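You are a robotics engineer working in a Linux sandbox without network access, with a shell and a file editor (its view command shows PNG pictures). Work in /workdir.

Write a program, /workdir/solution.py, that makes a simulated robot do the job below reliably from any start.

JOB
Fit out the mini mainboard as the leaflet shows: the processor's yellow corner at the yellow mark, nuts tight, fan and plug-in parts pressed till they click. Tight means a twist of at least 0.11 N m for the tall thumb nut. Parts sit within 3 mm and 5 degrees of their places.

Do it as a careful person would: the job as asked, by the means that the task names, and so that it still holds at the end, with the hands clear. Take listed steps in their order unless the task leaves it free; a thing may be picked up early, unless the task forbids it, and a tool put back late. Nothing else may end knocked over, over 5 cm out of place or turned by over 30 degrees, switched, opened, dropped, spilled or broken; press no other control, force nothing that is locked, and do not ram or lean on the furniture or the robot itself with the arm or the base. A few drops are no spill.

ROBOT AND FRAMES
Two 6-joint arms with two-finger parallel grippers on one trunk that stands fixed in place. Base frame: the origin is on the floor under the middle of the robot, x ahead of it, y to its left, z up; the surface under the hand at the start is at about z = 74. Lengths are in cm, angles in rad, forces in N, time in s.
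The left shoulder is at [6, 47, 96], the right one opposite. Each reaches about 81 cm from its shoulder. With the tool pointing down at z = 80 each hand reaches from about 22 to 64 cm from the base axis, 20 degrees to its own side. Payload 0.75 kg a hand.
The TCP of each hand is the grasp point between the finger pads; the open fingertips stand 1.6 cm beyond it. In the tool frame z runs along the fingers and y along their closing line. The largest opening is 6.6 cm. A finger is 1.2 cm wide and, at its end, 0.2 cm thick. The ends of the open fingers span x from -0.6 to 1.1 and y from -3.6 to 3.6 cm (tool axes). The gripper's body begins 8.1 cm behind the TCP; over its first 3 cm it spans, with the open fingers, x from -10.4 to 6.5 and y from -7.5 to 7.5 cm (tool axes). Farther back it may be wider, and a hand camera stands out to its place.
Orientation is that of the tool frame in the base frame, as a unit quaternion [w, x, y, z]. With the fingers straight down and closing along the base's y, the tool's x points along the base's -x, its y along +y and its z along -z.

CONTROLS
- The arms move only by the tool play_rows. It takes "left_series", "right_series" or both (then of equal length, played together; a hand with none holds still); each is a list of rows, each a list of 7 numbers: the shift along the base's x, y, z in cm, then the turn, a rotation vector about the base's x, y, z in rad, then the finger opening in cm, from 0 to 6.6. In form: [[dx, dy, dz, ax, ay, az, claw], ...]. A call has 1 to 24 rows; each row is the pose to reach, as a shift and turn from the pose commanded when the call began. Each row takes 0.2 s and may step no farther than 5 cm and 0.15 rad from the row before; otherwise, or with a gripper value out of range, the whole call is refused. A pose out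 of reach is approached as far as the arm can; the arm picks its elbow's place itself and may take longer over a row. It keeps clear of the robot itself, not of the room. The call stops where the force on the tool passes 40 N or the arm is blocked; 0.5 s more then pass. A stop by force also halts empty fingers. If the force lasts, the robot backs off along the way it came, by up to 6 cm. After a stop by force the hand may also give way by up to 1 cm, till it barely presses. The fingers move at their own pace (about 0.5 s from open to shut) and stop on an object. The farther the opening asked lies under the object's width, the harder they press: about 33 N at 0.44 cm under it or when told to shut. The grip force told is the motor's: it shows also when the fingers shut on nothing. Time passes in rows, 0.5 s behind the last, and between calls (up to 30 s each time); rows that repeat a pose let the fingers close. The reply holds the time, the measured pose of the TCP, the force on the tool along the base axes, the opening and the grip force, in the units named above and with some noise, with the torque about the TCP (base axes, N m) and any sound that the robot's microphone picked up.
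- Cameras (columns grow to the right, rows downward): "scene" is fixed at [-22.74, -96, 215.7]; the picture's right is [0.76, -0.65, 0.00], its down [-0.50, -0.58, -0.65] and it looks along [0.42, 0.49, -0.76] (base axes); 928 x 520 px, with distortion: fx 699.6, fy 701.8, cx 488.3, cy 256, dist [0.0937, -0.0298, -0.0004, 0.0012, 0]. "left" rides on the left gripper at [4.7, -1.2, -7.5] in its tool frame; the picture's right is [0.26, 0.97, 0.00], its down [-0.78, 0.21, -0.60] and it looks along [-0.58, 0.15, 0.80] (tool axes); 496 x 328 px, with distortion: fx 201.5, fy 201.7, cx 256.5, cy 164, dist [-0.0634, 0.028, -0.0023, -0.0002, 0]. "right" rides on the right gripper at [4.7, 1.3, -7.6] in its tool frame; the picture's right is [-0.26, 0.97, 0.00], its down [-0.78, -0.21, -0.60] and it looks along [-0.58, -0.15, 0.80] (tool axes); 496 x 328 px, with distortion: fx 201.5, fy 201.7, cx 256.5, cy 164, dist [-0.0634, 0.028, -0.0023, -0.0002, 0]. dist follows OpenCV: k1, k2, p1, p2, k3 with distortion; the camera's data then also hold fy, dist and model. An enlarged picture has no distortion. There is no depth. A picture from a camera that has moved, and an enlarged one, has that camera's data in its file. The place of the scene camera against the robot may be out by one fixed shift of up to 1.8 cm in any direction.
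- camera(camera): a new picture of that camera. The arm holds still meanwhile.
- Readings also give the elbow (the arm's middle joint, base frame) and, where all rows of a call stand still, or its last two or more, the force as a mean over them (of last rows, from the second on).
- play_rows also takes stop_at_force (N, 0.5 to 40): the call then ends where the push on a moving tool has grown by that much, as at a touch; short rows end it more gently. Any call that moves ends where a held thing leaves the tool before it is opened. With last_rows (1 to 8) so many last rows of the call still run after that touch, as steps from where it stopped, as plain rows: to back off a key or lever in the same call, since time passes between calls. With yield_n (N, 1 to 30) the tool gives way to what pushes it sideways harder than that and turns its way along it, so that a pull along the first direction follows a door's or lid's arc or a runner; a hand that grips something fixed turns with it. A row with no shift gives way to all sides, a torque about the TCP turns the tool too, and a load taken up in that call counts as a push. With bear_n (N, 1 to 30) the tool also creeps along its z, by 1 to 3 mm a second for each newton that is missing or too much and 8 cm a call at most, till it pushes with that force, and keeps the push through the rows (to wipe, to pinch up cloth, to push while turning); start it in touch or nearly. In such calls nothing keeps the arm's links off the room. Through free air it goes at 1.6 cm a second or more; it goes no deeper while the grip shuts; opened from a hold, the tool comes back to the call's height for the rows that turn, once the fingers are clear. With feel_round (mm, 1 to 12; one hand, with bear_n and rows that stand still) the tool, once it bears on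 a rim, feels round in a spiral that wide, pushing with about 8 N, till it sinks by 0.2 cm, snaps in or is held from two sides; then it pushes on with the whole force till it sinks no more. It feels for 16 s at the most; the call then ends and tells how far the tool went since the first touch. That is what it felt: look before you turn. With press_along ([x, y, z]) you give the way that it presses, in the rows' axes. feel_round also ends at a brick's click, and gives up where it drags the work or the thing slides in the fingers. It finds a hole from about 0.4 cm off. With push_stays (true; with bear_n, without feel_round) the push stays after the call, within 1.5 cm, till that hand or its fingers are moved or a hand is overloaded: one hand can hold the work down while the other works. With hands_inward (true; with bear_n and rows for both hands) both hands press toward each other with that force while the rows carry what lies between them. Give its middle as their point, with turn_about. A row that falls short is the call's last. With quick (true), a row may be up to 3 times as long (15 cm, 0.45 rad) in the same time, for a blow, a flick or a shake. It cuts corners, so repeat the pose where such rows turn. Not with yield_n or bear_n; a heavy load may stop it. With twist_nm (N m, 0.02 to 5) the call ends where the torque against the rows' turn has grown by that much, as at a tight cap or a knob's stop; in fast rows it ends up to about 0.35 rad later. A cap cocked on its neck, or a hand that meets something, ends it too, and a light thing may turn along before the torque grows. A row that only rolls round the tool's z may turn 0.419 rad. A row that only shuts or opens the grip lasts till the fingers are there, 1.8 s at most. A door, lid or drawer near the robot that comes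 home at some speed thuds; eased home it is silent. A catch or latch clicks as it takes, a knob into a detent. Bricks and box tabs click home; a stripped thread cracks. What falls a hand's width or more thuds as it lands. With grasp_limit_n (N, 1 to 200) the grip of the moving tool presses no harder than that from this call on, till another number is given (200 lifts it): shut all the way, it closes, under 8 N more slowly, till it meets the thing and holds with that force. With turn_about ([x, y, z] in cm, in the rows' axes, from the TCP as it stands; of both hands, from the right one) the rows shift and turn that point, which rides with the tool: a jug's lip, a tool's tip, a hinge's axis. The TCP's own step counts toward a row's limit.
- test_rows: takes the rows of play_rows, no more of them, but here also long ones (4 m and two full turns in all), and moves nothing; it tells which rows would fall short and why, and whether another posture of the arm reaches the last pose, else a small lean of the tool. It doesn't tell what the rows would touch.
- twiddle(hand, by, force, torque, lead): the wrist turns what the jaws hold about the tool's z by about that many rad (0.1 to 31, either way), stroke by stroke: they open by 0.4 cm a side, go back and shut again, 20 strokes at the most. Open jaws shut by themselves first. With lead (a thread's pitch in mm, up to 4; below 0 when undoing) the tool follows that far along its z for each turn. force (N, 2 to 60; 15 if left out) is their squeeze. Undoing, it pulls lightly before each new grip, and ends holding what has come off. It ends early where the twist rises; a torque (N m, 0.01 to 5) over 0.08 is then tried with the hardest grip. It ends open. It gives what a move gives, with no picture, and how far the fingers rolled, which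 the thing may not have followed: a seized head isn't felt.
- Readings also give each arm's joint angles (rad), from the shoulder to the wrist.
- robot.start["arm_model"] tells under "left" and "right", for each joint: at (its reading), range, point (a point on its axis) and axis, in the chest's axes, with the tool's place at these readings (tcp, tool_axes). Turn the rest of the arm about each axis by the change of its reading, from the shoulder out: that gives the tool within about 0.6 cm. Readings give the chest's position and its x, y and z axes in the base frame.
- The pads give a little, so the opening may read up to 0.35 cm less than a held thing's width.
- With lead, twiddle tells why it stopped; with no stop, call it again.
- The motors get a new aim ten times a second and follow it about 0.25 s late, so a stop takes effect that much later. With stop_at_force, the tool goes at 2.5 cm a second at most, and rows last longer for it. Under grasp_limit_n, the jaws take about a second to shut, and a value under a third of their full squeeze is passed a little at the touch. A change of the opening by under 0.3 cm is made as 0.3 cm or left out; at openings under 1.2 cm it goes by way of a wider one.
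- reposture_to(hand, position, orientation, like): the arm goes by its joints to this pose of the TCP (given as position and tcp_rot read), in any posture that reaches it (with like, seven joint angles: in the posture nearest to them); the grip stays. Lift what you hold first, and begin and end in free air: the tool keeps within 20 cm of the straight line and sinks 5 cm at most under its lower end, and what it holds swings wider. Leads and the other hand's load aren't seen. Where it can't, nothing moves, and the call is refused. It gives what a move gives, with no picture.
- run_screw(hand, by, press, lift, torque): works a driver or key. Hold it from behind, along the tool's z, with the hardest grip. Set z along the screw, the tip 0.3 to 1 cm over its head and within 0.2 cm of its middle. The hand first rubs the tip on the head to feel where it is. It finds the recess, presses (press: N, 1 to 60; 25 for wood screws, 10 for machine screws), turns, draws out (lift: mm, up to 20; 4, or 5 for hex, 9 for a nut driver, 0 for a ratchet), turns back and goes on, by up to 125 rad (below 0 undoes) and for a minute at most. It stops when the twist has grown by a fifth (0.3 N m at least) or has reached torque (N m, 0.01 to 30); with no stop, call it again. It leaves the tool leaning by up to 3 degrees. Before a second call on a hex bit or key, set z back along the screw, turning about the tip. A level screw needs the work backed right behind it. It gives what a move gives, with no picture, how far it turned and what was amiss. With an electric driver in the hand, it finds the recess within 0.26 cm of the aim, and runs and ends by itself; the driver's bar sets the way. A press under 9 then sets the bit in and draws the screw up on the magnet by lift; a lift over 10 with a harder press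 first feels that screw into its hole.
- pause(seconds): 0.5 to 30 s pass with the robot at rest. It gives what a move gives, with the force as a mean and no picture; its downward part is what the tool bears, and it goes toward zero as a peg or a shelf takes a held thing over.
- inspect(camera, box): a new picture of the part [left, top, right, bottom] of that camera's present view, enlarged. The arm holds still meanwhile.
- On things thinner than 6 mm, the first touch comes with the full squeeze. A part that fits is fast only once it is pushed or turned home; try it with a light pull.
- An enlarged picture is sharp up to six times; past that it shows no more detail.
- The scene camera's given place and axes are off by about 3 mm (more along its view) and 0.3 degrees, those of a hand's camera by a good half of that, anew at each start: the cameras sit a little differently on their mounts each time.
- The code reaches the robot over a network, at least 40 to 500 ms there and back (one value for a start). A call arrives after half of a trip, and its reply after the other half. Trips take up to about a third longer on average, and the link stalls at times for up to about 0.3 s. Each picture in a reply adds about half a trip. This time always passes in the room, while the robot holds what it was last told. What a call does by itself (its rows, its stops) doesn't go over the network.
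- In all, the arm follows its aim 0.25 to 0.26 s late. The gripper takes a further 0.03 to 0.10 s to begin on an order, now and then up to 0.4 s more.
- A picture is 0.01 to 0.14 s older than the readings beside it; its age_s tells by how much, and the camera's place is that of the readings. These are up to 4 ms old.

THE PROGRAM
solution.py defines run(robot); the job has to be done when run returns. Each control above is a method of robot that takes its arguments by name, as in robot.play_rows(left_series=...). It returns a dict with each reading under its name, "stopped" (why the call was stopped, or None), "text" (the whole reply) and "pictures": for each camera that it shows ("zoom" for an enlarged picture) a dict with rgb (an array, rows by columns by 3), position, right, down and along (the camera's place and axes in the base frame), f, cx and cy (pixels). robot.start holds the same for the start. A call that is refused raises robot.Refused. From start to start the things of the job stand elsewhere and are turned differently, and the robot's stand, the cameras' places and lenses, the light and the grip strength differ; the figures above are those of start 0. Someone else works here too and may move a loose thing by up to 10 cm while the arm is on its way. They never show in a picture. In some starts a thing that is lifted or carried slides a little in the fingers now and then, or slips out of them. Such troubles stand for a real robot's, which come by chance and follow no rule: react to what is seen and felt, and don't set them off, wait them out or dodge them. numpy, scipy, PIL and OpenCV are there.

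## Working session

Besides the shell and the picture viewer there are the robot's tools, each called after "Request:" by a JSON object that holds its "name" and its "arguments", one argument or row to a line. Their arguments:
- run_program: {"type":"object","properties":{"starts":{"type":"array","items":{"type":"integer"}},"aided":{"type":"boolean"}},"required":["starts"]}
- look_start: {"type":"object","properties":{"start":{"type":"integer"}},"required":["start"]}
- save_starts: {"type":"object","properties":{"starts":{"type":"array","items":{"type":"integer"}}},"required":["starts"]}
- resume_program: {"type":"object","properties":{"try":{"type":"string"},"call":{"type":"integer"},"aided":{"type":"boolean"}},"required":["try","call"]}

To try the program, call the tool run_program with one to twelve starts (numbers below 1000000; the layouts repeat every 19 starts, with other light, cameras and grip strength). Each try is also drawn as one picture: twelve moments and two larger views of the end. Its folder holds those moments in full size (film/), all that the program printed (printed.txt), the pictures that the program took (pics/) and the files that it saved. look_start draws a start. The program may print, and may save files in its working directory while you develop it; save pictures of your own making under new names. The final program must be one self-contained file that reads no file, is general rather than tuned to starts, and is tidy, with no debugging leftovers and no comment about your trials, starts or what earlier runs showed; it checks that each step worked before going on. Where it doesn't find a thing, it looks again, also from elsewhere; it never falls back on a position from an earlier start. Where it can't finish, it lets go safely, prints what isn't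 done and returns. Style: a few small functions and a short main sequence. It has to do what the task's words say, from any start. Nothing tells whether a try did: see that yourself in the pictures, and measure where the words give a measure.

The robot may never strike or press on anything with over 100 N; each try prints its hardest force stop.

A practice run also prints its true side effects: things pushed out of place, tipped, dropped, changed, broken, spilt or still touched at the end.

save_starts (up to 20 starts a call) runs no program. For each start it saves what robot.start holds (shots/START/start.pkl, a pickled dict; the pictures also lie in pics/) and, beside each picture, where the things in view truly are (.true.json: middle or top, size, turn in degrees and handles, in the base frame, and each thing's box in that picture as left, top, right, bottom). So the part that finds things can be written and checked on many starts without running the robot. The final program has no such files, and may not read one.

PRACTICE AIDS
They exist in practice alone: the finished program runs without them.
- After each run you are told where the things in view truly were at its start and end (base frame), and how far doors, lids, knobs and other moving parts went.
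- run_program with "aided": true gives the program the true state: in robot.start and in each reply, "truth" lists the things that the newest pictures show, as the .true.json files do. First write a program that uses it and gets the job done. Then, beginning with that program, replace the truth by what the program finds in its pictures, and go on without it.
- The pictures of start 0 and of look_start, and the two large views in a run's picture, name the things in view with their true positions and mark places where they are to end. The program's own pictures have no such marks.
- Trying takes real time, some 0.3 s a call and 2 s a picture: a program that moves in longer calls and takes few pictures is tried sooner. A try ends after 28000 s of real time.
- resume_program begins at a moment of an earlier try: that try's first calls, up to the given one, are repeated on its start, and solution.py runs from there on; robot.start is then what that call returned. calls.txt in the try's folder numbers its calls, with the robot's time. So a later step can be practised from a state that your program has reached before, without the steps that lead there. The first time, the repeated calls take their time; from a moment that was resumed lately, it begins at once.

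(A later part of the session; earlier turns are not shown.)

```bash
cd /workdir; cat src/8_plan.py; cat src/9_moves.py
```

```text
Hold = namedtuple('Hold', 'frame width half_across half_high leans cost rough', defaults=(0, False))
Part = namedtuple('Part', 'fold holds rim inside free rest clicks')
LEANS, ALL_ROUND = np.linspace(-.96, .96, 13), np.linspace(-np.pi, np.pi, 40, endpoint=False)


def hold(yaw, width, low, high, half_across=9., leans=LEANS, along=0):
    """A band on two opposite faces of a part within which the fingertips may lie."""
    frame = pose(turn=Z * yaw) @ pose((along, 0, (low + high) / 2))
    return Hold(frame, width, half_across, (high - low) / 2, leans, .15 * abs(along))


def square_holds(width, low, high):
    return [hold(0, width, low, high), hold(np.pi / 2, width, low, high)]


DRIVE_HOLDS = [*(hold(0, 2.2, .55, 1.2, along=along) for along in (0, 2)),  # the skew holds reach farther
               *(Hold(pose((along, 0, .8), X * .26), 2.38, 9, .3, LEANS, 1, True) for along in (-2, 0, 2))]
NUT_HOLDS = [hold(0, 1.97, 1.95, 3.45, .7, ALL_ROUND), Hold(pose(Z * 1.65, X * np.pi / 2), 3.3, .55, .5, [0]),
             *(Hold(pose(Z * 2.6, X * skew), 2.3, .7, .75, np.pi / 2 + LEANS[[1, 2, 3, -4, -3, -2]], .5, True) for skew in (-.42, .42))]
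MEMORY_HOLDS = [hold(np.pi / 2, .68, 1.9, 3.2, along=along)._replace(rough=along > 1) for along in (0, 1, 2.5, 4)]
PARTS = {  # heights over the seat: a miss lands at `rim`, a hit gets below `inside`, is let go at `free` and stays below `rest`
    'processor': Part(1, square_holds(3.16, .28, .58), .19, .1, 0, .04, False),
    'heat sink': Part(2, square_holds(2.6, .55, 1.69), .25, .19, 0, .17, True),
    'drive': Part(2, DRIVE_HOLDS, .25, .19, 0, .17, True),
    'radio': Part(2, [hold(0, 2.8, .35, .6), hold(np.pi / 2, 1.6, .35, .6)], .25, .19, 0, .17, True),
    'spacer': Part(24, [hold(0, 1.23, .3, 1.2, .55, ALL_ROUND)], 2.6, 2.3, 1.5, .1, False),
    'cooler': Part(2, square_holds(5.48, 1.7, 2.79), 1.4, 1.1, .2, .1, False),
    'nut': Part(24, NUT_HOLDS, 1.24, 1.05, .65, .8, False),
    'fan': Part(4, [hold(0, 5, .45, 1.2)], .23, .18, 0, .17, True),
    'memory': Part(2, MEMORY_HOLDS, .51, .3, 0, .17, False)}
PLAY = .9  # how much wider than a part the fingers open
NUT_OPENING, PITCH = 3.1, .07


def grasp(hold, lean, flip=0):
    """The tool's pose in a part's frame, with the fingertips as deep in the hold as they may go."""
    c, s = abs(np.cos(lean)) + 1e-9, abs(np.sin(lean)) + 1e-9
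    depth = min((hold.half_across - c / 2) / s, (hold.half_high - s / 2) / c)
    return hold.frame @ upright((0, 0, 0), 0, lean) @ pose(Z * (depth - TIP), Z * flip) @ inv(FINGERS)


def gripper_points(opening):
    """Points on the gripper in the tool frame, each with the number of the margin that it should keep."""
    depths = TIP - np.array([0, .4, .9, 1.5, 2.2, 3, 4, 5.1, 6, 6.8])
    half, inner, outer = (np.interp(-depths, -FINGER_LEVELS[:, 0], FINGER_LEVELS[:, k]) for k in (1, 2, 3))
    fingers = [np.c_[u * half, side * (y + opening / 2), depths]
               for u in np.linspace(-1, 1, 5) for y in (inner, outer) for side in (-1, 1)]
    body = [grid(*(np.linspace(a, b, int((b - a) / 2.6) + 2) for a, b in zip(*solid.corners[[0, -1]]))).reshape(-1, 3)
            for solid in GRIPPER]
    points = np.vstack([apply(FINGERS, np.vstack(fingers)), *body])
    return points, 1 + (points[:, 2] < -1) + (points[:, 2] < -5.5)


def strain(hand, poses):
    """How awkward each tool pose is for the arm; infinite where it is out of reach."""
    q = np.array([hand.joints(shifted(poses, Z * up)) for up in (0, 5)])
    within = ((q > (-2.5, -1.5, .35, -2.4, .25, -2.9)) & (q < (2.5, 1.19, 2.9, 2.4, 2.05, 2.9))).all((0, 2))
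    stretch = np.interp(q[0, :, 1] + max(hand.offsets[1], 0), (.8, 1.05, 1.25), (0, .12, 1))
    stretch += np.interp(q[..., 2].min(0), (.35, .6, .9), (1.1, .3, 0))
    cost = np.where(within, stretch + .05 * q[0, :, 3] ** 2 + .01 * q[0, :, 5] ** 2, np.inf)
    near, outer = within & (poses[:, 0, 3] < 42), corners([*GRIPPER, *finger_shape(3)[2:]])
    for T in poses[near], forward(hand.side, q[0, near]):
        points = outer @ T[:, :3, :3].transpose(0, 2, 1) + T[:, None, :3, 3]
        cost[near] += np.maximum(np.minimum(PLATFORM_EDGE - points[..., 0], PLATFORM_TOP - points[..., 2]).max(1) + .5, 0)
    return cost


def crowding(relief, poses, opening):
    """How near the gripper comes to things in each tool pose; infinite where it would be well within them."""
    points, margins = gripper_points(opening)
    within, near = relief.depth(poses, points, 0), relief.depth(poses, points, margins)
    return np.where(within < 1, np.clip(near, 0, 1) + 8 * np.maximum(within, 0), np.inf)


def tilt(poses):
    return np.arccos(np.clip(-poses[..., 2, 2], -1, 1))


def costs(hands, relief, poses, opening, care):
    """The cost of each tool pose for each hand. `care` weighs a leaning tool."""
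    total = np.full((len(hands), len(poses)), np.inf)
    some = np.flatnonzero((tilt(poses) < 1) & (np.abs(poses[:, 2, 1]) < .4))
    total[:, some] = [strain(hand, poses[some]) for hand in hands]
    some = np.flatnonzero(np.isfinite(total).any(0))
    total[:, some] += care[some] * tilt(poses[some]) ** 2 + 4 * poses[some, 2, 1] ** 2 + crowding(relief, poses[some], opening)
    return total


def free_places(world, relief, step):
    """Poses on clear spots of the bench in which a part can be put down to be taken anew."""
    solids, fold = step.solids, PARTS[step.kind].fold
    rests = np.array([*turns(24 // fold, fold) @ resting(solids), *turns(12)[:12 * (fold > 4)] @ resting(solids, SIDE)])
    radius = np.linalg.norm(corners(solids, rests[-1])[:, :2], axis=1).max()
    spots = apply(world.table, grid(np.arange(radius + 2, 32, 1.5), np.arange(-42, 42, 1.5), [0]).reshape(-1, 3))
    places = np.array([shifted(rests, spot) for spot in spots])
    clear = relief.depth(places.reshape(-1, 4, 4), cloud(solids, .4), 3).reshape(len(spots), -1) < 1.45
    remoteness = np.linalg.norm((spots - [33, 0, TABLE]) * (1.5, 1, 0), axis=1) - 12 * clear.mean(1) + 999 * ~clear.any(1)
    chosen = []
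    for _ in range(10):
        nearest = remoteness.argmin()
        chosen += list(places[nearest, clear[nearest]])
        remoteness[np.linalg.norm(spots - spots[nearest], axis=1) < 6] = np.inf
    return chosen


class Route:
    """The cheapest way to bring a part to its seat: by one grasp, or by several with stops between them.

    A rough hold leads to a stop only. Stops are on the bench, but memory, which would fall over there, stops in its slot."""

    def __init__(self, world, step):
        self.world, part = world, PARTS[step.kind]
        self.relief, self.twins = Relief(world.scene()), turns(part.fold)
        self.grasps = [(np.array([grasp(hold, lean, flip) for lean in hold.leans for flip in (0, np.pi)]), hold)
                       for hold in part.holds]
        seat = shifted(levelled(world.board, TABLE) @ step.T, Z * part.free)
        stops, toll = ([seat], 1.7) if step.kind == 'memory' else (free_places(world, self.relief, step), .7)
        self.places = np.array([seat, *stops])
        self.is_seat = np.arange(len(self.places)) == 0
        cost = self.rate(self.relief, self.places, self.grasps, self.is_seat).min(2)
        self.after_place = np.where(self.is_seat, 0, np.inf)
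        for _ in range(4):
            self.after_grasp = (cost + self.after_place[:, None]).min(1)
            self.after_place[1:] = (cost + self.after_grasp[:, None]).min((0, 2))[1:] + toll

    def rate(self, relief, places, grasps, is_seat):
        """Costs by hand, place, twin of the part's pose there, and grasp."""
        rated = []
        for poses, hold in grasps:
            tools = places[:, None, None] @ self.twins[:, None] @ poses
            seated = np.repeat(is_seat, tools[0].size // 16)
            cost = costs(self.world.hands, relief, tools.reshape(-1, 4, 4), hold.width + PLAY, 1 + seated) + hold.cost
            cost[:, seated & hold.rough] = np.inf
            rated.append(cost.reshape(-1, *tools.shape[:3]))
        return np.concatenate(rated, -1)

    def whim(self, shape):
        """Extra costs that make the choice a different one after each setback."""
        return np.random.default_rng(self.world.setbacks).uniform(0, .15 * self.world.setbacks, shape)

    def take(self, thing):
        """The cost, the hand, the tool's pose in the part's frame and the hold of the best grasp on a loose part."""
        relief = Relief(self.world.scene(thing), min(TABLE, corners(thing.solids, thing.T)[:, 2].min()))
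        tools = self.twins[:, None] @ np.concatenate([poses for poses, _ in self.grasps])
        cost = self.rate(relief, thing.T[None], self.grasps, [False])[:, 0] + self.after_grasp[:, None]
        cost += [.1 * np.minimum(angle(hand.pose, thing.T @ tools) * 8, 2) for hand in self.world.hands]
        cost += self.whim(cost.shape[::2])[:, None]
        hand, twin, number = np.unravel_index(cost.argmin(), cost.shape)
        holds = [hold for poses, hold in self.grasps for _ in poses]
        return cost.min(), self.world.hands[hand], tools[twin, number], holds[number]

    def put(self, hand, anew):
        """Whether the held part is to go to its seat now, and the pose in which it is best let go."""
        cost = self.rate(self.relief, self.places, [(inv(hand.held.T)[None], hand.held.hold)], self.is_seat)
        cost = cost[self.world.hands.index(hand), ..., 0] + self.after_place[:, None]
        cost[1:] += self.whim((len(cost) - 1, 1)) - 9 * anew
        if np.isinf(cost.min()):
            return False, hand.held.origin
        place, twin = np.unravel_index(cost.argmin(), cost.shape)
        return np.allclose(self.places[place], self.places[0]), self.places[place] @ self.twins[twin]


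def best_press(world, step):
    """The hand and the tool's pose, in the part's frame, with which the shut fingers press on the middle of its top."""
    tools, top = [], corners(step.solids)[:, 2].max()
    for yaw in np.arange(8) * np.pi / 4:
        for lean in LEANS[1:-1]:
            T = upright((0, 0, 0), yaw, lean)
            tools.append(shifted(T, Z * top - apply(T, np.array([.5 * np.sign(round(lean, 2)), 0, TIP]))) @ inv(FINGERS))
    poses = world.board @ step.T @ np.array(tools)
    cost = costs(world.hands, Relief(world.scene(step)), poses, 0, np.full(len(poses), 2))
    cost += [.1 * angle(hand.pose, poses) for hand in world.hands]
    hand, number = np.unravel_index(cost.argmin(), cost.shape)
    if np.isinf(cost.min()):
        raise Setback(f"the {step.kind} can't be pressed")
    return world.hands[hand], tools[number]


def best_stroke(world, step):
    """The hand and the row of tool poses, in the nut's frame, that turn it farthest with the least lean."""
    relief, tries = Relief(world.scene(step)), []
    for lean in np.linspace(-.8, .8, 17):
        tools = turns(48)[::-1] @ grasp(hold(0, 0, 2.55, 3.3), lean)
        poses = world.board @ step.T @ tools
        for hand, cost in zip(world.hands, costs(world.hands, relief, poses, NUT_OPENING, np.zeros(len(poses)))):
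            q = hand.joints(poses)
            smooth = (cost < .9) & (np.roll(cost, -1) < .9) & (np.abs(np.roll(q, -1, 0) - q).max(1) < .35)
            lengths = [np.argmin([*np.roll(smooth, -first), False]) for first in range(len(poses))]
            row = (np.argmax(lengths) + np.arange(max(lengths) + 1)) % len(poses)
            if len(row) > 4:
                tries.append(((hand, tools[row]), min(len(row), 23) / 22 - abs(lean) - .05 * (lean < 0) - .6 * cost[row].mean()))
    if not tries:
        raise Setback("the nut can't be turned")
    return best(tries)[0]
def between(hand, A, B, step):
    """Joint angles, one set a row, that lead from one tool pose to another."""
    start, end = hand.joints(A), hand.joints(B)
    rows = max(np.linalg.norm(A[:3, 3] - B[:3, 3]) / step, np.abs(end - start).max() / .135, angle(A, B) / .135)
    return list(np.linspace(start, end, int(rows) + 2)[1:])


def travel(world, hand, T):
    """Moves to a pose: straight up, across where the gripper and its load clear everything, and straight down."""
    points, relief, start = gripper_points(hand.opening)[0], Relief(world.scene()), hand.true(hand.wanted)
    if hand.held:
        points = np.vstack([points, apply(hand.held.T, cloud(hand.held.solids))])
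    ways = []
    for extra, vias in (0, []), (3, []), (7, []), (3, [hand.home]), (10, [hand.home]):
        up, down = (shifted(end, Z * (np.clip(relief.depth(end[None], points, 3)[0] + 1.2, 0, 12) + extra)) for end in (start, T))
        across = [q for A, B in zip([up, *vias], [*vias, down]) for q in between(hand, A, B, 3.5)]
        ways.append((max(relief.depth(hand.true(np.array(across)), points, 3).max(), -.5), up, across, down))
    _, up, across, down = min(ways, key=lambda way: way[0])
    hand.trim = np.zeros(6)
    hand.play([*between(hand, start, up, 1.8), hand.joints(up), *across, hand.joints(down), *between(hand, down, T, 1.5)])


def park(world, hand):
    if np.linalg.norm(hand.pose[:3, 3] - hand.home[:3, 3]) > 3:
        travel(world, hand, hand.home)


def sight(world, seer, hand, points):
    """A view of the points from either hand, that knows what the working hand and its load hide."""
    view = seer.look(points)
    if seer is not hand:
        view.covers += [(finger_shape(hand.width, .1, None), hand.pose), (GRIPPER, hand.pose)]
    if hand.held:
        view.covers += [(hidden(hand.held.solids, .15), hand.pose @ hand.held.T)]
    return view


def watch(world, hand, board, shift):
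    """Finds the board in a view from the idle hand. Gives the view."""
    watcher = world.other(hand)
    view = sight(world, watcher, hand, corners(BOARD[:1], board))
    world.watched, share = register(world, watcher, [view], board, shift, .3)
    if share < .48:
        world.board_lost = True
        raise Setback("the board isn't where it was")
    return view


def follow_board(world, hand):
    """Follows the board, which slides when it is worked on, with the idle hand's camera. Gives the view."""
    before = world.watched
    view = watch(world, hand, before, 0)
    world.board = world.board @ inv(before) @ world.watched
    return view


def approach(world, hand, T):
    """Brings one hand to a pose over the board and the other to where it can watch, and finds the board with both."""
    watcher = world.other(hand)
    if np.linalg.norm(hand.pose[:3, 3] - T[:3, 3]) > 12:
        park(world, watcher)
    travel(world, hand, T)
    post = aimed(watcher, T[:3, 3] * (1, 1, 0) + Z * (TABLE + 2), 0, .6, 38)
    if np.linalg.norm(watcher.pose[:3, 3] - post[:3, 3]) > 3:
        travel(world, watcher, post)
    watch(world, hand, levelled(world.board, TABLE), .4)
    board, share = register(world, hand, [sight(world, hand, hand, corners(BOARD[:1], world.watched))], world.watched, .25)
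    world.board = board if share > .5 else world.watched


def yellowness(views, T):
    """How yellow the views are where the processor's yellow corner would be."""
    spot = apply(T, np.array([[-1., -1, .58], [-1.2, -.7, .58], [-.7, -1.2, .58]]))
    seen = [view.colours(view.project(spot)[None])[0][view.sharpness(spot) > 0] for view in views]
    red, green, blue = np.log(np.vstack(seen + [np.ones((1, 3))]) + .05).mean(0)
    return (red + green) / 2 - blue


def identify(world, thing, T, views):
    """Fits a loose part in close views, and settles the quarter turns that its outline leaves open."""
    scene, count = world.scene(thing), {'processor': 4, 'heat sink': 2, 'cooler': 2}.get(thing.kind, 1)
    tries = [fit_loose(thing.kind, T @ turn, .2, views, scene) for turn in turns(4)[:count]]
    return max(tries, key=lambda t: t[1] + 3 * (thing.kind == 'processor' and yellowness(views, t[0])))


def review(world, hand, thing):
    """Looks at a loose part and its neighbours from close by, and corrects their poses. Gives the closest view."""
    centre = middle(thing.solids, thing.T)
    views = [hand.look(around(centre, 11))]
    board, share = register(world, hand, views, levelled(world.board, TABLE), .4, .2)
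    world.board = board if share > .6 else world.board
    for other in world.loose:
        if other is not thing and np.linalg.norm(corners(other.solids, other.T) - centre, axis=1).min() < 8:
            T, share = fit_loose(other.kind, other.T, .3, views, world.scene(other))
            other.T = T if share > .6 else other.T
    T, share = fit_about(thing.solids, thing.T, doubt_of(thing.kind, thing.T, .5, .4), views, world.scene(thing), around(0, 1))
    tries = [(None, 0)]
    for searched in (False, True):
        if share > .45:
            views[1:] = [hand.look(corners(hidden(thing.solids, .6), T))]
            T, share = identify(world, thing, T, views)
            tries.append(((T, views[1]), share))
        if searched or share > .75:
            break
        area = grid(*[np.arange(-12, 12, CELL)] * 2, [0])[:, :, 0] + (*centre[:2], TABLE)
        T, share = find([Backdrop(view, world.scene(thing)) for view in views], thing.kind, area, world.scene(thing))
    if best(tries)[1] < .55:
        world.thing_lost = True
        raise Setback(f"the {thing.kind} isn't where it was seen")
    thing.T, view = best(tries)[0]
    return view


def hover(world, step):
    """Brings a hand over the handiest part for a step, and plans the grasp on what it sees from there."""
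    route, things = Route(world, step), [thing for thing in world.loose if thing.kind == step.kind]
    if not things:
        world.thing_lost = True
        raise Setback(f'no {step.kind} was found')
    thing = min(things, key=lambda thing: route.take(thing)[0] - 5 * world.on_board(thing.T))
    looked = None
    for _ in range(5):
        cost, hand, tool, thing.hold = route.take(thing)
        T = thing.T @ tool
        if np.isinf(cost):
            break
        if looked is hand and angle(T, hand.pose) < .3 and np.linalg.norm(T[:3, 3] - hand.pose[:3, 3]) < 9:
            return hand, thing, tool, view
        park(world, world.other(hand))
        travel(world, hand, shifted(T, 3.5 * Z - 3.5 * T[:3, 2]))
        hand.grip(thing.hold.width + 3)
        looked, view = hand, review(world, hand, thing)
    raise Setback(f'no way was found to take the {step.kind}')


def straddle(hand, T, depth):
    """Lowers the open fingers to pose T, `depth` below a part's top. The first bit tells gently whether they land on it."""
    if depth > .7:
        hand.go(shifted(T, Z * (depth - .55)), .5)
    if (hand.pose - T)[2, 3] > depth - .2 > .5 or np.abs(hand.settle(T, .09)).max() > .4:
        raise Setback("the fingers didn't get down")


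def fetch(world, step):
    """Takes a part for a step, and lifts it."""
    hand, thing, tool, view = hover(world, step)
    width, relief = thing.hold.width, Relief(world.scene(thing))
    opening = min(width + PLAY + np.array([0, .4, .8]), key=lambda wide: crowding(relief, (thing.T @ tool)[None], wide) - wide / 20)
    hand.grip(opening)
    depth = corners(thing.solids, thing.T)[:, 2].max() - apply(thing.T @ tool @ FINGERS, Z * TIP)[2]
    hand.go(shifted(thing.T @ tool, Z * max(depth + 1.1, 4)))
    hand.settle(shifted(thing.T @ tool, Z * (depth + 1.1)), .2)
    views = [view, hand.look(corners(hidden(thing.solids, .4), thing.T))]
    T, share = fit_loose(thing.kind, thing.T, .15, views, world.scene(thing))
    if min(share, fit(thing.solids, T, np.full(6, .001), views[1:], world.scene(thing), 1)[1] + .1) < .4:
        raise Setback(f'the {thing.kind} has moved')
    thing.T = thing.origin = T
    for higher in (0, .15):
        hand.grip(opening)
        straddle(hand, shifted(T @ tool, Z * higher), 0 if higher else depth)
        hand.grip(0)
        if hand.width < width + .1:
            break
    if not -.38 - .3 * thing.hold.rough < hand.width - width < .1:
        raise Setback(f"the {thing.kind} wasn't gripped as planned")
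    world.loose.remove(thing)
    in_tool = inv(hand.pose) @ T
    hand.held, thing.T, thing.width = thing, shifted(in_tool, -Y * apply(in_tool, middle(thing.solids))[1]), hand.width
    hand.go(shifted(hand.pose, Z * 4), .8)
    return hand


def fit_held(world, hand, views, carried=False):
    """Corrects the pose of the held part, which may tilt between the fingers, or slide far on its way. Tells if it was seen."""
    thing, T, along = hand.held, hand.pose @ hand.held.T, unit(np.cross(hand.pose[:3, 1], Z))
    reach = min(np.ptp(corners(thing.solids, T) @ along) / 2, 3.6)
    slides = [-.6 * Z, *(way * by * along for by in np.arange(.6, reach + .1, .6) for way in (-1, 1))]
    roll = .03 if thing.kind == 'memory' else .017
    doubt = spread_about(T, hand.pose @ pose(Z * 1.2), (.22, .06, .22), (roll, .07, roll))
    scene = [(BENCH[0], world.board), *world.scene()]
    T, share = by_fins(thing.kind, *fit_about(thing.solids, T, doubt, views, scene, slides * carried), views, scene)
    if share > .33:
        thing.T = inv(hand.pose) @ T
    return share > .33


def let_go(hand, force=2):
    """Opens the fingers with no side load on them and draws them up. Gives the part, with its pose on the bench."""
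    hand.push(-force * Z)
    thing, hand.held = hand.held, None
    thing.T = hand.pose @ thing.T
    hand.grip(thing.width + PLAY)
    hand.go(shifted(hand.pose, Z * 4), .8)
    return thing


def lay_down(world, hand, place):
    """Sets the held part down on a free spot of the bench."""
    park(world, world.other(hand))
    travel(world, hand, shifted(place @ inv(hand.held.T), Z * 2))
    if not hand.held.hold.rough:
        fit_held(world, hand, [hand.look(corners(hidden(hand.held.solids, .5), hand.pose @ hand.held.T))], True)
    T = place @ inv(hand.held.T)
    if np.abs(hand.settle(shifted(T, Z * 1), .15)).max() > .5:
        raise Setback(f"the {hand.held.kind} didn't get down to the bench")
    hand.go(shifted(T, Z * -.45), .2)
    world.loose.append(let_go(hand))
```

```bash
cd /workdir; cat src/7_world.py; cat src/3_shapes.py; cat devrun.py; cat build.py; cat lg.sh
```

```text
TILES = [((0, 0), 1), ((0, 0), .4), ((.3, 0), .4), ((.6, 0), .4)]


class Thing:
    """A part or a rack. `T` is its pose on the bench, or in the tool while it is held, or on the board once it is there."""

    def __init__(self, kind, T):
        self.kind, self.solids, self.T = kind, SHAPES[kind], T
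        self.width, self.hold, self.origin, self.fast = 0, None, None, False


class World:
    """What is known about the bench."""

    def __init__(self, robot):
        self.hands = [Hand(robot, side) for side in SHOULDERS]
        self.board = self.watched = self.table = pose()  # `watched` is the board as the idle hand sees it
        self.fixed, self.loose, self.mounted, self.due = [], [], [], []
        self.board_lost, self.thing_lost, self.setbacks = False, True, 0

    def other(self, hand):
        return self.hands[hand is self.hands[0]]

    def on_board(self, T):
        return np.abs(apply(inv(self.board), T[:3, 3])[:2]).max() < 9

    def parts(self, board, but=None):
        return [(thing.solids, board @ thing.T) for thing in self.mounted if thing is not but]

    def scene(self, but=None):
        return [*self.fixed, (BOARD, self.board), *self.parts(self.board, but),
                *((thing.solids, thing.T) for thing in self.loose if thing is not but)]


def register(world, seer, views, board, shift=0., slide=0.):
    """The board's pose as views from one place show it, if the camera may be off by `shift` and the board by `slide`."""
    doubt = np.hstack([spread_about(board, seer.pose, shift, shift / 25), slide * np.diag([1, 1, 0, 0, 0, .08])[:, [0, 1, 5]]])
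    return fit(BOARD, board, doubt[:, doubt.any(0)], views, [(BENCH[0], board), *world.parts(board)], 4 + (shift > .3))


def overlook(world, hand, aside):
    """Views of one hand's half of the bench. Those that show the board are set right by it."""
    views = []
    hand.grip(1.2)
    for number in range(len(OUTLOOKS)):
        travel(world, hand, outlook(hand, number, aside))
        new = [hand.snap(*tile) for tile in TILES]
        board, share = register(world, hand, new, levelled(world.board, TABLE), .4, .2)
        for view in new if share > .6 else ():
            right = levelled(world.board, TABLE) @ inv(board)
            view.T, view.covers = right @ view.T, [(solids, right @ T) for solids, T in view.covers]
        views += new
    travel(world, hand, hand.home)
    return views


def furnish(world, views):
    """Finds the bench's edges and the leaflet on its stand."""
    world.table = find_table(views[::len(TILES)])
    leaflet = world.table @ pose(X * 30.2)
    for doubt, some in (((1.5, 2.5, 0, 0, 0, .03), views[::len(TILES)]), ((.5, .5, 0, 0, 0, .01), views)):
        leaflet, _ = fit(SHAPES['leaflet'], leaflet, np.array(doubt), some, [BENCH], 5)
    world.fixed = [([box(TABLE_DEPTH / 2, 0, TABLE_DEPTH / 2 - 1.2, TABLE_HALF - 1.2, -2, -.3, (1, 1, 1))], world.table),
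                   ([box(TABLE_DEPTH + 3, 0, 3, 90, 0, 80)], world.table), (hidden(SHAPES['leaflet'], .4), leaflet)]


def take_stock(world, views):
    """Finds the racks and all parts that aren't on the board yet."""
    before, world.loose = world.loose, []
    backdrops = [Backdrop(view, world.scene()) for view in views]
    area = apply(world.table, grid(np.arange(0, TABLE_DEPTH, CELL), np.arange(-TABLE_HALF, TABLE_HALF, CELL), [0])[:, :, 0])
    kinds = [step.kind for step in world.due if step not in world.mounted] + ['memory rack', 'peg rack', 'stand']
    for kind in sorted(kinds, key=list(LIES).index):
        hints = [thing.T for thing in before if thing.kind == kind]
        hints += [thing.T @ hint for thing in world.loose for hint in HINTS.get((thing.kind, kind), ())]
        T, share = find(backdrops, kind, area, world.scene(), hints)
        if share > .38 and (share > .6 or not world.on_board(T)):
            world.loose.append(Thing(kind, T))
            for backdrop in backdrops:
                backdrop.add([(SHAPES[kind], T)])


def survey(world):
    aside = CHANCE.uniform(-2, 2, 3) * bool(world.fixed)
    views = [view for hand in world.hands for view in overlook(world, hand, aside)]
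    if not world.fixed:
        furnish(world, views)
    take_stock(world, views)
    world.thing_lost = False
TABLE = 74.0
GREEN, WHITE, DARK, BLACK = (.41, .6, .47), (1.42, 1.39, 1.37), (.44, .45, .46), (.2, .2, .2)
YELLOW, METAL, DULL = (1.5, 1.35, .6), (1.15, 1.13, 1.1), (.62, .62, .62)
WOOD, DARK_WOOD = ((1.2, .93, .63), (.62, .47, .33)), ((.92, .72, .5), (.6, .43, .27))
PURPLE = (.66, .5, .9), (.38, .29, .52)
CORNERS = [(-1, -1), (-1, 1), (1, 1), (1, -1)]
SOCKET = np.array([-2.2, 1.2])
STUDS = [SOCKET + 3.75 * np.array(corner) for corner in CORNERS]
SLOTS, PEGS = (5., 7.3), (-7.2, -2.4, 2.4, 7.2)


def mark(x, y, leg, z):
    return prism([(x, y), (x + leg, y), (x, y + leg)], z, z + .005, YELLOW)


def board_shape():
    z, mirror, plastic = 1.36, (.22, .37, .29), (.33, .33, .34)
    shape = [box(0, 0, 9.29, 9.29, 0, .57, DARK, (.28, .28, .28), cut=.3), box(0, 0, 8.48, 8.48, 1.15, z, GREEN, cut=.1),
             mark(-5.3, -1.15, .92, z), box(5.9, -7.75, 1.5, .45, z, 2.43, WHITE, DULL),
             box(*SOCKET, 1.92, 1.92, z, 1.5, WHITE), box(*SOCKET, 1.745, 1.745, z, 1.505, (1.05, .88, .42)),
             *rim(*SOCKET, 1.92, 1.92, .2, z, 1.69, WHITE, (.75, .75, .75)),
             box(2.6, -6.2, 1.54, 1.54, z, 1.745, WHITE, DULL), box(-7.2, 1.2, 1.04, 1.64, z, 1.85, plastic, BLACK),
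             box(-3.6, -6.2, 4.23, 1.33, z, 1.75, plastic, BLACK)]
    for x in SLOTS:
        shape += [box(x, .8, .34, 6.7, z, 2.01, (.3, .3, .3), (.13, .13, .13))]
        shape += [box(x, .8 + end, .335, .245, z, 2.24, WHITE, DULL) for end in (-6.945, 6.945)]
    for x, half, top in (-6.6, .79, 2.72), (-4.5, .74, 2.82), (-2.4, .79, 2.02), (-.21, .73, 2.82), (1.99, .58, 2.32):
        shape += [box(x, 7.65, half, .84, z, top, METAL, mirror)]
    shape += [drum(-4.39 + .8 * k, 5.79, .27, z, 2.16, METAL, mirror, n=10) for k in range(6)]
    shape += [drum(8 * i, 8 * j, .24, z, 1.54, METAL, n=10) for i, j in CORNERS]
    return shape + [drum(*stud, .2, z, 3.88, METAL, DULL, n=10) for stud in STUDS]


def cooler_shape():
    shape = [box(0, 0, 2.7, 2.58, .46, .8, DULL, DULL), box(0, 0, 1.5, 1.5, 0, .46)]
    shape += [box(x, 0, .07, 2.58, .8, 2.79, METAL, (.55, .55, .55)) for x in np.linspace(-2.63, 2.63, 14)]
    for i, j in CORNERS:
        x, y = (i + j) / 2, (i - j) / 2
        shape += [box(2.65 * x, 2.65 * y, .09 + 1.3 * abs(y), .09 + 1.3 * abs(x), 2.4, 3.02, METAL, DULL),
                  drum(3.75 * i, 3.75 * j, .69, .46, .62, METAL, DULL),
                  drum(3.75 * i, 3.75 * j, .25, .62, .625, (.4, .4, .4), n=12),
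                  prism([(i * (a + s), j * (a - s)) for a in (2, 3.45) for s in (-.34, .34)], .46, .619, METAL, DULL)]
    return shape


def finger_shape(width, grow=0, colour=(.18, .18, .18)):
    """Both fingers in the tool frame; `grow` thickens them."""
    rings = [[(i * (half + grow), y + width / 2, z + grow) for i in (-1, 1) for y in (inner - grow, outer + grow)]
             for z, half, inner, outer in FINGER_LEVELS]
    return [Solid(apply(FINGERS, np.vstack(part) * (1, side, 1)), shade, shade)
            for part, shade in ((rings[:2], colour), (rings[1:], None)) for side in (-1, 1)]


def hidden(solids, grow):
    """The same solids, a little larger, to stand for a thing whose pose isn't sure."""
    return [Solid(s.corners + grow * np.sign(s.corners - s.middle)) for s in solids]


FINGERS, TIP = pose((.27, 0, .2), Y * .063), 1.44
FINGER_LEVELS = np.array([(TIP, .5, 0, .18), (-3.7, 1.9, .48, 2.45), (-4.5, 2.7, .72, 2.64), (-5.25, 2.75, .72, 2.64),
                          (-7.4, 1.8, .95, 2.6)])  # height, half width, inner face, outer face
GRIPPER = [box(5.25, 0, 1.3, 3, -9.2, -6.8), box(0, 0, 2.6, 7.5, -10.5, -8.1), box(-4, 0, 6.5, 5, -14, -10.5),
           box(0, 0, 3.5, 4, -24, -10.5)]
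PLATFORM_EDGE, PLATFORM_TOP = 19.5, 84.5  # of the robot's own body, with the distance that the arms keep from it
BENCH = ([box(0, 0, 300, 300, -2, -.5, (1, 1, 1))], pose(Z * TABLE))
TABLE_DEPTH, TABLE_HALF = 49.2, 49.2
BOARD = board_shape()
FINS = {'heat sink': X * .31, 'drive': Y * .347, 'cooler': X * .405}
SHAPES = {
    'processor': [box(0, 0, 1.88, 1.88, 0, .135, (.38, .63, .46)),
                  box(0, 0, 1.58, 1.58, .135, .58, (1.3, 1.28, 1.25), (.45, .6, .5), cut=.11), mark(-1.425, -1.425, 1.275, .58)],
    'heat sink': [box(0, 0, 1.3, 1.3, 0, .5, (.7, .5, .15), (.5, .38, .14))]
    + [box(x, 0, .06, 1.3, .5, 1.69, (1.15, .9, .33), (.5, .35, .1)) for x in np.linspace(-1.24, 1.24, 9)],
    'drive': [box(0, 0, 3.99, 1.09, 0, .35, (.18, .28, .23)), box(0, 0, 3.76, 1.1, .35, .7, (.1, .2, .48), (.2, .3, .55))]
    + [box(0, y, 3.76, .06, .7, 1.2, (.38, .55, .96), (.15, .27, .55)) for y in np.linspace(-1.04, 1.04, 7)],
    'radio': [box(0, 0, .8, 1.4, 0, .62, *PURPLE), box(0, 0, .67, 1.085, .62, 1.21, *PURPLE),
              box(0, 0, .495, .795, 1.25, 1.255, (1.28,) * 3)],
    'spacer': [drum(0, 0, .615, 0, 1.2, (1.42, .87, .48), (.8, .45, .25)),
               drum(0, 0, .24, -.005, 1.205, (.48, .2, .08), (.48, .2, .08), n=12)],
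    'cooler': cooler_shape(),
    'nut': [drum(0, 0, .54, 0, 2.1, (.27, .27, .29), BLACK), drum(0, 0, .985, 2.1, 3.3, (.33, .34, .38), BLACK, taper=.045)],
    'fan': [box(0, 0, 2.5, 2.5, 0, 1.2, (.38, .38, .39), (.25, .25, .26), cut=.25), drum(0, 0, 2.3, 1.2, 1.205),
            drum(0, 0, .85, 1.2, 1.21, (1.25, 1.25, 1.25))]
    + [drum(2.065 * i, 2.065 * j, .155, 1.2, 1.205, (.09, .09, .09), n=10) for i, j in CORNERS],
    'memory': [Solid([(i * x, j * y, z) for x, y, z in ((.34, 6.35, .68), (.34, 6.35, 3.1), (.2, 6.15, 3.3)) for i, j in CORNERS],
                     (1., .3, .35), (.52, .14, .15)), box(0, 0, .07, 6.65, 0, .68, (1., .8, .4), (.4, .34, .12))],
    'board': BOARD,
    'leaflet': [Solid([(x, y, z) for y in (-20.9, 20.9) for x, z in ((0, 0), (15.2, 26.4), (18.6, 0))], WHITE, WHITE)],
    'memory rack': [box(0, 0, 3.24, 5.7, 0, .55, *DARK_WOOD)]
    + [box(2.1 * i, 4.45 * j, .6, .9, .55, 1.2, *DARK_WOOD) for i, j in CORNERS],
    'peg rack': [box(0, 0, 1.42, 8.83, 0, .74, *WOOD)] + [drum(0, y, .18, .74, 1.85, *WOOD, n=8) for y in PEGS],
    'stand': [box(0, 0, 2.5, 2.5, 0, .5, *WOOD), box(0, 0, 1.6, 1.6, .5, 1.39)],
}
import traceback as _tb
RESUME = None
STOP_AFTER = None
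ONLY = None
MINUTES = 85
ATTEMPTS = 4
RANDOM = False
class D: robot = None; fits = []; plays = []; depth = 0; file = None; world = None; notes = []
def log(*a):
    if D.file is None: D.file = open('log.txt', 'w')
    t = next((l[3].get('time') for l in D.robot.log[::-1] if l[3].get('time') is not None), 0) if D.robot else 0
    print(f'[{D.robot.n} {t:.0f}s]', ' ' * D.depth + ' '.join(map(str, a)), file=D.file, flush=True)
def brief(o):
    if isinstance(o, Thing): return o.kind
    if isinstance(o, Hand): return o.side
    if isinstance(o, (World, Part, View, Route)): return ''
    if isinstance(o, np.ndarray):
        if o.shape == (4, 4): return f'<{o[0,3]:.2f} {o[1,3]:.2f} {o[2,3]:.2f} y{np.degrees(np.arctan2(o[1,0],o[0,0])):.0f} t{np.degrees(np.arccos(min(abs(o[2,2]),1))):.0f}>'
        return str(o.round(3).tolist()) if o.size < 8 else f'arr{o.shape}'
    if isinstance(o, (tuple, list)): return '(' + ' '.join(filter(None, map(brief, o))) + ')' if len(o) < 7 else ''
    if isinstance(o, (float, np.floating)): return f'{o:.3f}'
    if isinstance(o, Solid): return ''
    return str(o)
def _wrap(name, owner=None, entry=False):
    f = getattr(owner, name) if owner else globals()[name]
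    def g(*a, **k):
        args = ' '.join(filter(None, map(brief, a)))
        if entry: log(name, args); D.depth += 1
        try: r = f(*a, **k)
        except Exception as e:
            if not getattr(e, 'told', 0): log('!!', name, type(e).__name__, e); e.told = 1
            raise
        finally: D.depth -= entry
        if not entry: log(name, args, '->', brief(r))
        elif r is not None: log(' =', name, brief(r))
        return r
    setattr(owner, name, g) if owner else globals().__setitem__(name, g)
for _n in 'calibrate survey hover fetch lay_down insert plug click_in tighten withdraw relocate review inspect finish sunk_in stands straddle screw line_up'.split(): _wrap(_n, entry=True)
for _n in 'fit_mount locate_board peck tuck press fingertips misplacement yellowness best_press let_go travel'.split(): _wrap(_n)
for _n in 'settle',: _wrap(_n, Hand)
for _n in 'put',: _wrap(_n, Route)
_fit, _snap, _play, _push, _grip, _stroke, _persist, _run, _stock = fit, Hand.snap, Hand.play, Hand.push, Hand.grip, stroke, persist, run, take_stock
def _meta(v): return dict(number=v.number, T=v.T.copy(), covers=list(v.covers), f=v.f, centre=v.centre, mean=v.rgb.mean((0, 1)), shape=getattr(v, 'shape', None))
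def fit(solids, start, spread, views, scene=(), rounds=4):
    T, share = _fit(solids, start, spread, views, scene, rounds)
    f = _sys._getframe(1); names = []
    while f: names.append(f.f_code.co_name); f = f.f_back
    names = [n for n in names if n not in ('g', '<listcomp>', '<genexpr>')]
    if 'take_stock' not in names and 'board_in' not in names and 'find' not in names:
        kind = next((k for k, s in SHAPES.items() if s is solids), '?')
        D.fits.append(dict(n=D.robot.n, who=names[:3], kind=kind, solids=solids, start=start, spread=spread, views=[_meta(v) for v in views], scene=list(scene), rounds=rounds, T=T, share=share))
        d = offset(start, T); move = middle(solids, T) - middle(solids, start) if solids else d[:3]
        log(f'fit#{len(D.fits)-1}', names[0], kind, [v.number for v in views], f'share {share:.2f} moved', move.round(2).tolist(), np.degrees(d[3:]).round(1).tolist())
    return T, share
def _snap2(s, *a):
    v = _snap(s, *a); v.number = D.robot.n; return v
def _play2(s, path, quick=False):
    q0, trim = s.q, s.trim; _play(s, path, quick)
    D.plays.append(dict(n=D.robot.n, side=s.side, q0=q0, path=np.array(path[-6:]), trim=trim, aim=inverse(s.side, s.aim), q=s.q, held=s.held and s.held.kind, who=_sys._getframe(1).f_code.co_name))
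def _force(s): return np.round(s.reply.get(s.side + '_mean force', s.reply[s.side + '_force']), 1).tolist()
def _push2(s, force, *a):
    T = s.pose; _push(s, force, *a); log('push', brief(force), 'moved', (s.pose - T)[:3, 3].round(2).tolist(), *([(s.pose @ s.held.T - D.world.board)[:3, 3].round(2).tolist(), 'slant', round(np.degrees((s.pose @ s.held.T)[2, 1]), 1)] if s.held else []), 'read', _force(s), 'HEARD' * s.heard)
def _grip2(s, opening, *a):
    new = opening != s.opening; _grip(s, opening, *a)
    if new and not D.quiet: log('grip', s.side, round(opening, 2), '->', s.width, s.reply[s.side + '_grasp_force'])
D.quiet = False
def stroke(hand, poses, squeeze):
    n = len(D.robot.log); D.quiet = True
    try: return _stroke(hand, poses, squeeze)
    finally:
        D.quiet = False; s = hand.side
        log('stroke', len(poses), squeeze, [(l[3][s + '_width'], l[3][s + '_torque'][2], l[3][s + '_position'][2]) for l in D.robot.log[n:]], 'end miss', (hand.pose - poses[0])[:3, 3].round(2).tolist())
def take_stock(world, views):
    _stock(world, views); log('stock', ' '.join(f'{t.kind}{brief(t.T)}' for t in world.loose))
def persist(world, task, *a):
    D.world = world; dump(world, f'ck{D.robot.n}.pkl'); log('======', task.__name__, *map(brief, a), 'cpu', round(_time.process_time()), _time.strftime('%H:%M:%S'))
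    if STOP_AFTER and a and a[0].kind == STOP_AFTER: return False
    if ONLY and a and a[0].kind not in ONLY: return True
    def limited(world, *a):
        if world.setbacks >= ATTEMPTS and a: raise GiveUp()
        return task(world, *a)
    try: return _persist(world, limited, *a)
    except GiveUp:
        log('GAVE UP', a[0].kind); D.notes.append(a[0].kind); _persist(world, finish)
        for h in world.hands:
            if h.held: h.held = None; h.grip(5); park(world, h)
        return a[0].kind not in ('processor', 'spacer', 'cooler') or skip_stack(world)
class GiveUp(Exception): pass
def skip_stack(world):
    world.due[1:] = [s for s in world.due[1:] if s.kind not in ('cooler', 'nut', 'fan')]; return True
_print = print
def print(*a, **k):
    if not str(a[0]).startswith('Trying again'): _print(*a, **k)
    elif 'file' not in k: D.again = getattr(D, 'again', []) + [str(a[1])[:40]]
D.t0 = _time.time()
Hand.snap, Hand.play, Hand.push, Hand.grip = _snap2, _play2, _push2, _grip2
def _call_hook(name, r):
    if _time.time() - D.t0 > MINUTES * 60: raise TimeoutError('dev budget')
    e = extra(r) if name != 'inspect' else ''
    if 'heard' in e or r.get('stopped'): log('**', _re.sub(r'(left|right) joints allow[^|]*\|? ?', '', e))
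def run(robot):
    global World, prepare
    D.robot = robot = Proxy(robot); robot.hook = _call_hook
    try:
        if RESUME:
            import glob
            robot.n = int(_re.search(r'ck(\d+)', RESUME)[1]); world = undump(RESUME, robot)
            while world.due and persist(world, fit_part, world.due[0]): world.due.pop(0)
            persist(world, finish); print('due', [s.kind for s in world.due])
        else: _run(robot)
    except Exception:
        log(_tb.format_exc()[-1500:]); print(_tb.format_exc()[-200:])
    finally:
        log('END cpu', round(_time.process_time())); print('setbacks', getattr(D, 'again', []), 'gave up', D.notes, 'calls', robot.n, 'min', round((_time.time() - D.t0) / 60)); dump(dict(fits=D.fits, plays=D.plays, log=robot.log, world=D.world), 'rec.pkl')
import sys,glob
parts=[open(f).read() for f in sorted(glob.glob('/workdir/src/[0-9]*.py'))]
core=''.join(p.rstrip('\n')+'\n\n\n' for p in parts).rstrip('\n')+'\n'
open('/workdir/core.py','w').write(core)
extra=''.join('\n\n'+open(f).read() for f in (['/workdir/devkit.py']+sys.argv[1:] if sys.argv[1:] else []))
open('/workdir/solution.py','w').write(core+extra)
#!/bin/bash
# lg.sh TAG FROM TO : compact log
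f=$(ls -d /workdir/runs/*$1 | tail -1)/log.txt
awk -v a=$2 -v b=$3 '{n=substr($1,2)+0; if(n>=a && n<=b) print}' $f | grep -v -E "${4:-register|identify|travel| = review| = hover|yellowness}" | sed -E 's/ [0-9]+s\]/]/; s/, / /g; s/-0\.0([] ])/0\1/g; s/ +/ /g' | cut -c1-170
```

```bash
cd /workdir; ./lg.sh 057_start20 40 260 | cut -c1-150 | head -70; ls runs | tail -14
```

```text
[42] locate_board right -> <42.39 8.06 73.98 y4 t1>
[43] fit#10 calibrate board [43] share 0.82 moved [0.0 -0.01 0.0] [0.0 0.0 -0.1]
[45] fit#11 calibrate board [45] share 0.92 moved [-0.14 -0.22 0.1] [0.1 0.3 0.2]
[47] fit#12 calibrate board [47] share 0.87 moved [0.11 0.0 0.01] [-0.1 0 0.0]
[49] fit#13 calibrate board [49] share 0.87 moved [0.14 -0.09 0] [-0.1 -0.1 -0.1]
[51] fit#14 calibrate board [51] share 0.90 moved [0 -0.01 0.07] [0.1 0 0.0]
[53] fit#15 calibrate board [53] share 0.88 moved [-0.03 0.02 0.02] [0.0 0.2 0.0]
[55] fit#16 calibrate board [55] share 0.91 moved [-0.14 -0.05 0.0] [-0.1 0.2 0]
[57] fit#17 calibrate board [57] share 0.93 moved [0.05 -0.02 0.02] [0.2 0.1 0.0]
[58] = calibrate <43.02 6.70 74.00 y0 t0>
[58] ====== fit_part processor cpu 25 07:03:15
[58] ====== fit_part heat sink cpu 25 07:03:15
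[58] survey 
[59] grip left 1.2 -> 1.17 0.0
[86] grip right 1.2 -> 1.17 0.0
[112] fit#28 furnish leaflet [61 66 71 76 81 88 93 98 103 108] share 0.91 moved [0.77 -2.57 0.0] [0.0 0.0 0.4]
[112] fit#29 furnish leaflet [61 62 63 64 66 67 68 69 71 72 73 74 76 77 78 79 81 82 83 84 88 89 90 91 93 94 95 96 98 99 100 101 103 104 105 106 108 10
[112] stock memory<35.90 -6.39 74.64 y78 t1> memory<35.12 -10.48 74.60 y78 t0> peg rack<51.39 -15.09 73.98 y179 t0> memory rack<35.37 -8.36 73.98 y78 
[112] fetch heat sink
[112] hover heat sink
[114] grip right 5.6 -> 5.54 0.1
[114] review right heat sink
[115] fit#31 fit_loose drive [115] share 0.89 moved [-0.07 0.05 -0.07] [0 0 -0.2]
[115] fit#32 by_fins drive [115] share 0.73 moved [0 0 0.01] [0 0.0 -0.1]
[115] fit#33 by_fins drive [115] share 0.65 moved [-0.02 -0.03 0] [0 -0.1 0.0]
[115] fit#34 fit_loose drive [115] share 0.87 moved [-0.08 -0.05 -0.01] [0 0 0.0]
[115] fit#35 fit_about heat sink [115] share 0.37 moved [-0.08 0.01 -0.26] [0 0 0]
[115] fit#36 fit_about heat sink [115] share 0.36 moved [-1.05 0.01 -0.18] [0.0 0 -0.5]
[115] fit#37 fit_about heat sink [115] share 0.41 moved [-0.1 -0.97 -0.28] [0 0 0.4]
[115] fit#38 fit_about heat sink [115] share 0.40 moved [0.89 0.03 -0.3] [0 0.0 0.4]
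[115] fit#39 fit_about heat sink [115] share 0.39 moved [-0.08 1.01 -0.29] [0 0.0 0]
[116] fit#40 fit_loose heat sink [115 116] share 0.50 moved [-0.04 0.01 -0.11] [0.0 0.1 0.5]
[116] fit#41 by_fins heat sink [115 116] share 0.42 moved [0 0 0] [0 0.0 0.0]
[116] fit#42 by_fins heat sink [115 116] share 0.43 moved [0 0.0 0] [0 0.1 0.0]
[116] fit#43 fit_loose heat sink [115 116] share 0.46 moved [0.01 0.0 -0.02] [0.0 0.1 -0.1]
[116] fit#44 fit_loose heat sink [115 116] share 0.16 moved [-0.07 -0.07 -0.14] [0.0 0.0 1.2]
[116] fit#45 by_fins heat sink [115 116] share 0.08 moved [0.04 0.18 -0.02] [0.6 0.3 -0.3]
[116] fit#46 by_fins heat sink [115 116] share 0.09 moved [0.18 0.09 -0.01] [0.7 -0.3 -0.2]
[116] fit#47 fit_loose heat sink [115 116] share 0.14 moved [0.02 0.01 0.0] [0.0 0.1 -0.4]
[116] !! review Setback the heat sink isn't where it was seen
[116] withdraw 
[117] push [0.0 0.0 0.0] moved [-0.05 0.07 -0.01] read [0.4 0.4 -0.2] 
[118] grip left 2.07 -> 2.08 0.0
[119] push [0.0 0.0 0.0] moved [-0.06 -0.02 0.06] read [-2.2 -1.3 -0.2] 
[120] grip right 6.44 -> 6.45 0.1
[123] survey 
[124] grip left 1.2 -> 1.17 0.0
[151] grip right 1.2 -> 1.25 0.0
[177] stock memory<35.12 -10.47 74.60 y78 t0> memory<35.92 -6.37 74.64 y78 t1> peg rack<51.38 -15.08 73.99 y179 t0> memory rack<35.34 -8.36 74.00 y78 
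[177] fetch heat sink
[177] hover heat sink
[179] grip right 5.6 -> 5.54 0.1
[179] review right heat sink
[180] fit#59 fit_loose drive [180] share 0.89 moved [-0.04 0.04 -0.06] [0 0 -0.2]
[180] fit#60 by_fins drive [180] share 0.74 moved [0.0 0.01 0.01] [0 0.1 -0.1]
[180] fit#61 by_fins drive [180] share 0.67 moved [0 0 0] [0 0 0]
[180] fit#62 fit_loose drive [180] share 0.88 moved [-0.02 0.01 0] [0 0 0]
[180] fit#63 fit_about heat sink [180] share 0.37 moved [-0.11 -0.02 -0.3] [0 0 0.7]
[180] fit#64 fit_about heat sink [180] share 0.31 moved [-1.01 -0.06 -0.1] [0.0 0 -0.6]
[180] fit#65 fit_about heat sink [180] share 0.35 moved [-0.12 -1.01 -0.26] [0 0 0.8]
[180] fit#66 fit_about heat sink [180] share 0.35 moved [0.88 -0.01 -0.29] [0 0.0 0.9]
[180] fit#67 fit_about heat sink [180] share 0.31 moved [-0.03 0.94 -0.2] [0.0 0.0 -0.4]
[180] !! review Setback the heat sink isn't where it was seen
[180] withdraw 
[181] push [0.0 0.0 0.0] moved [-0.04 0.16 -0.16] read [-1.7 2.0 -1.5] 
[182] grip left 2.07 -> 2.08 0.0
[183] push [0.0 0.0 0.0] moved [0.03 0.1 0.05] read [0.0 -0.1 -0.5] 
[184] grip right 6.44 -> 6.45 0.1
[187] survey 
[188] grip left 1.2 -> 1.17 0.1
056_start84
056_start87
057_start20
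057_start21
057_start22
057_start24
057_start26
057_start28
057_start31
057_start34
057_start36
057_start40
057_start59
057_start78
```

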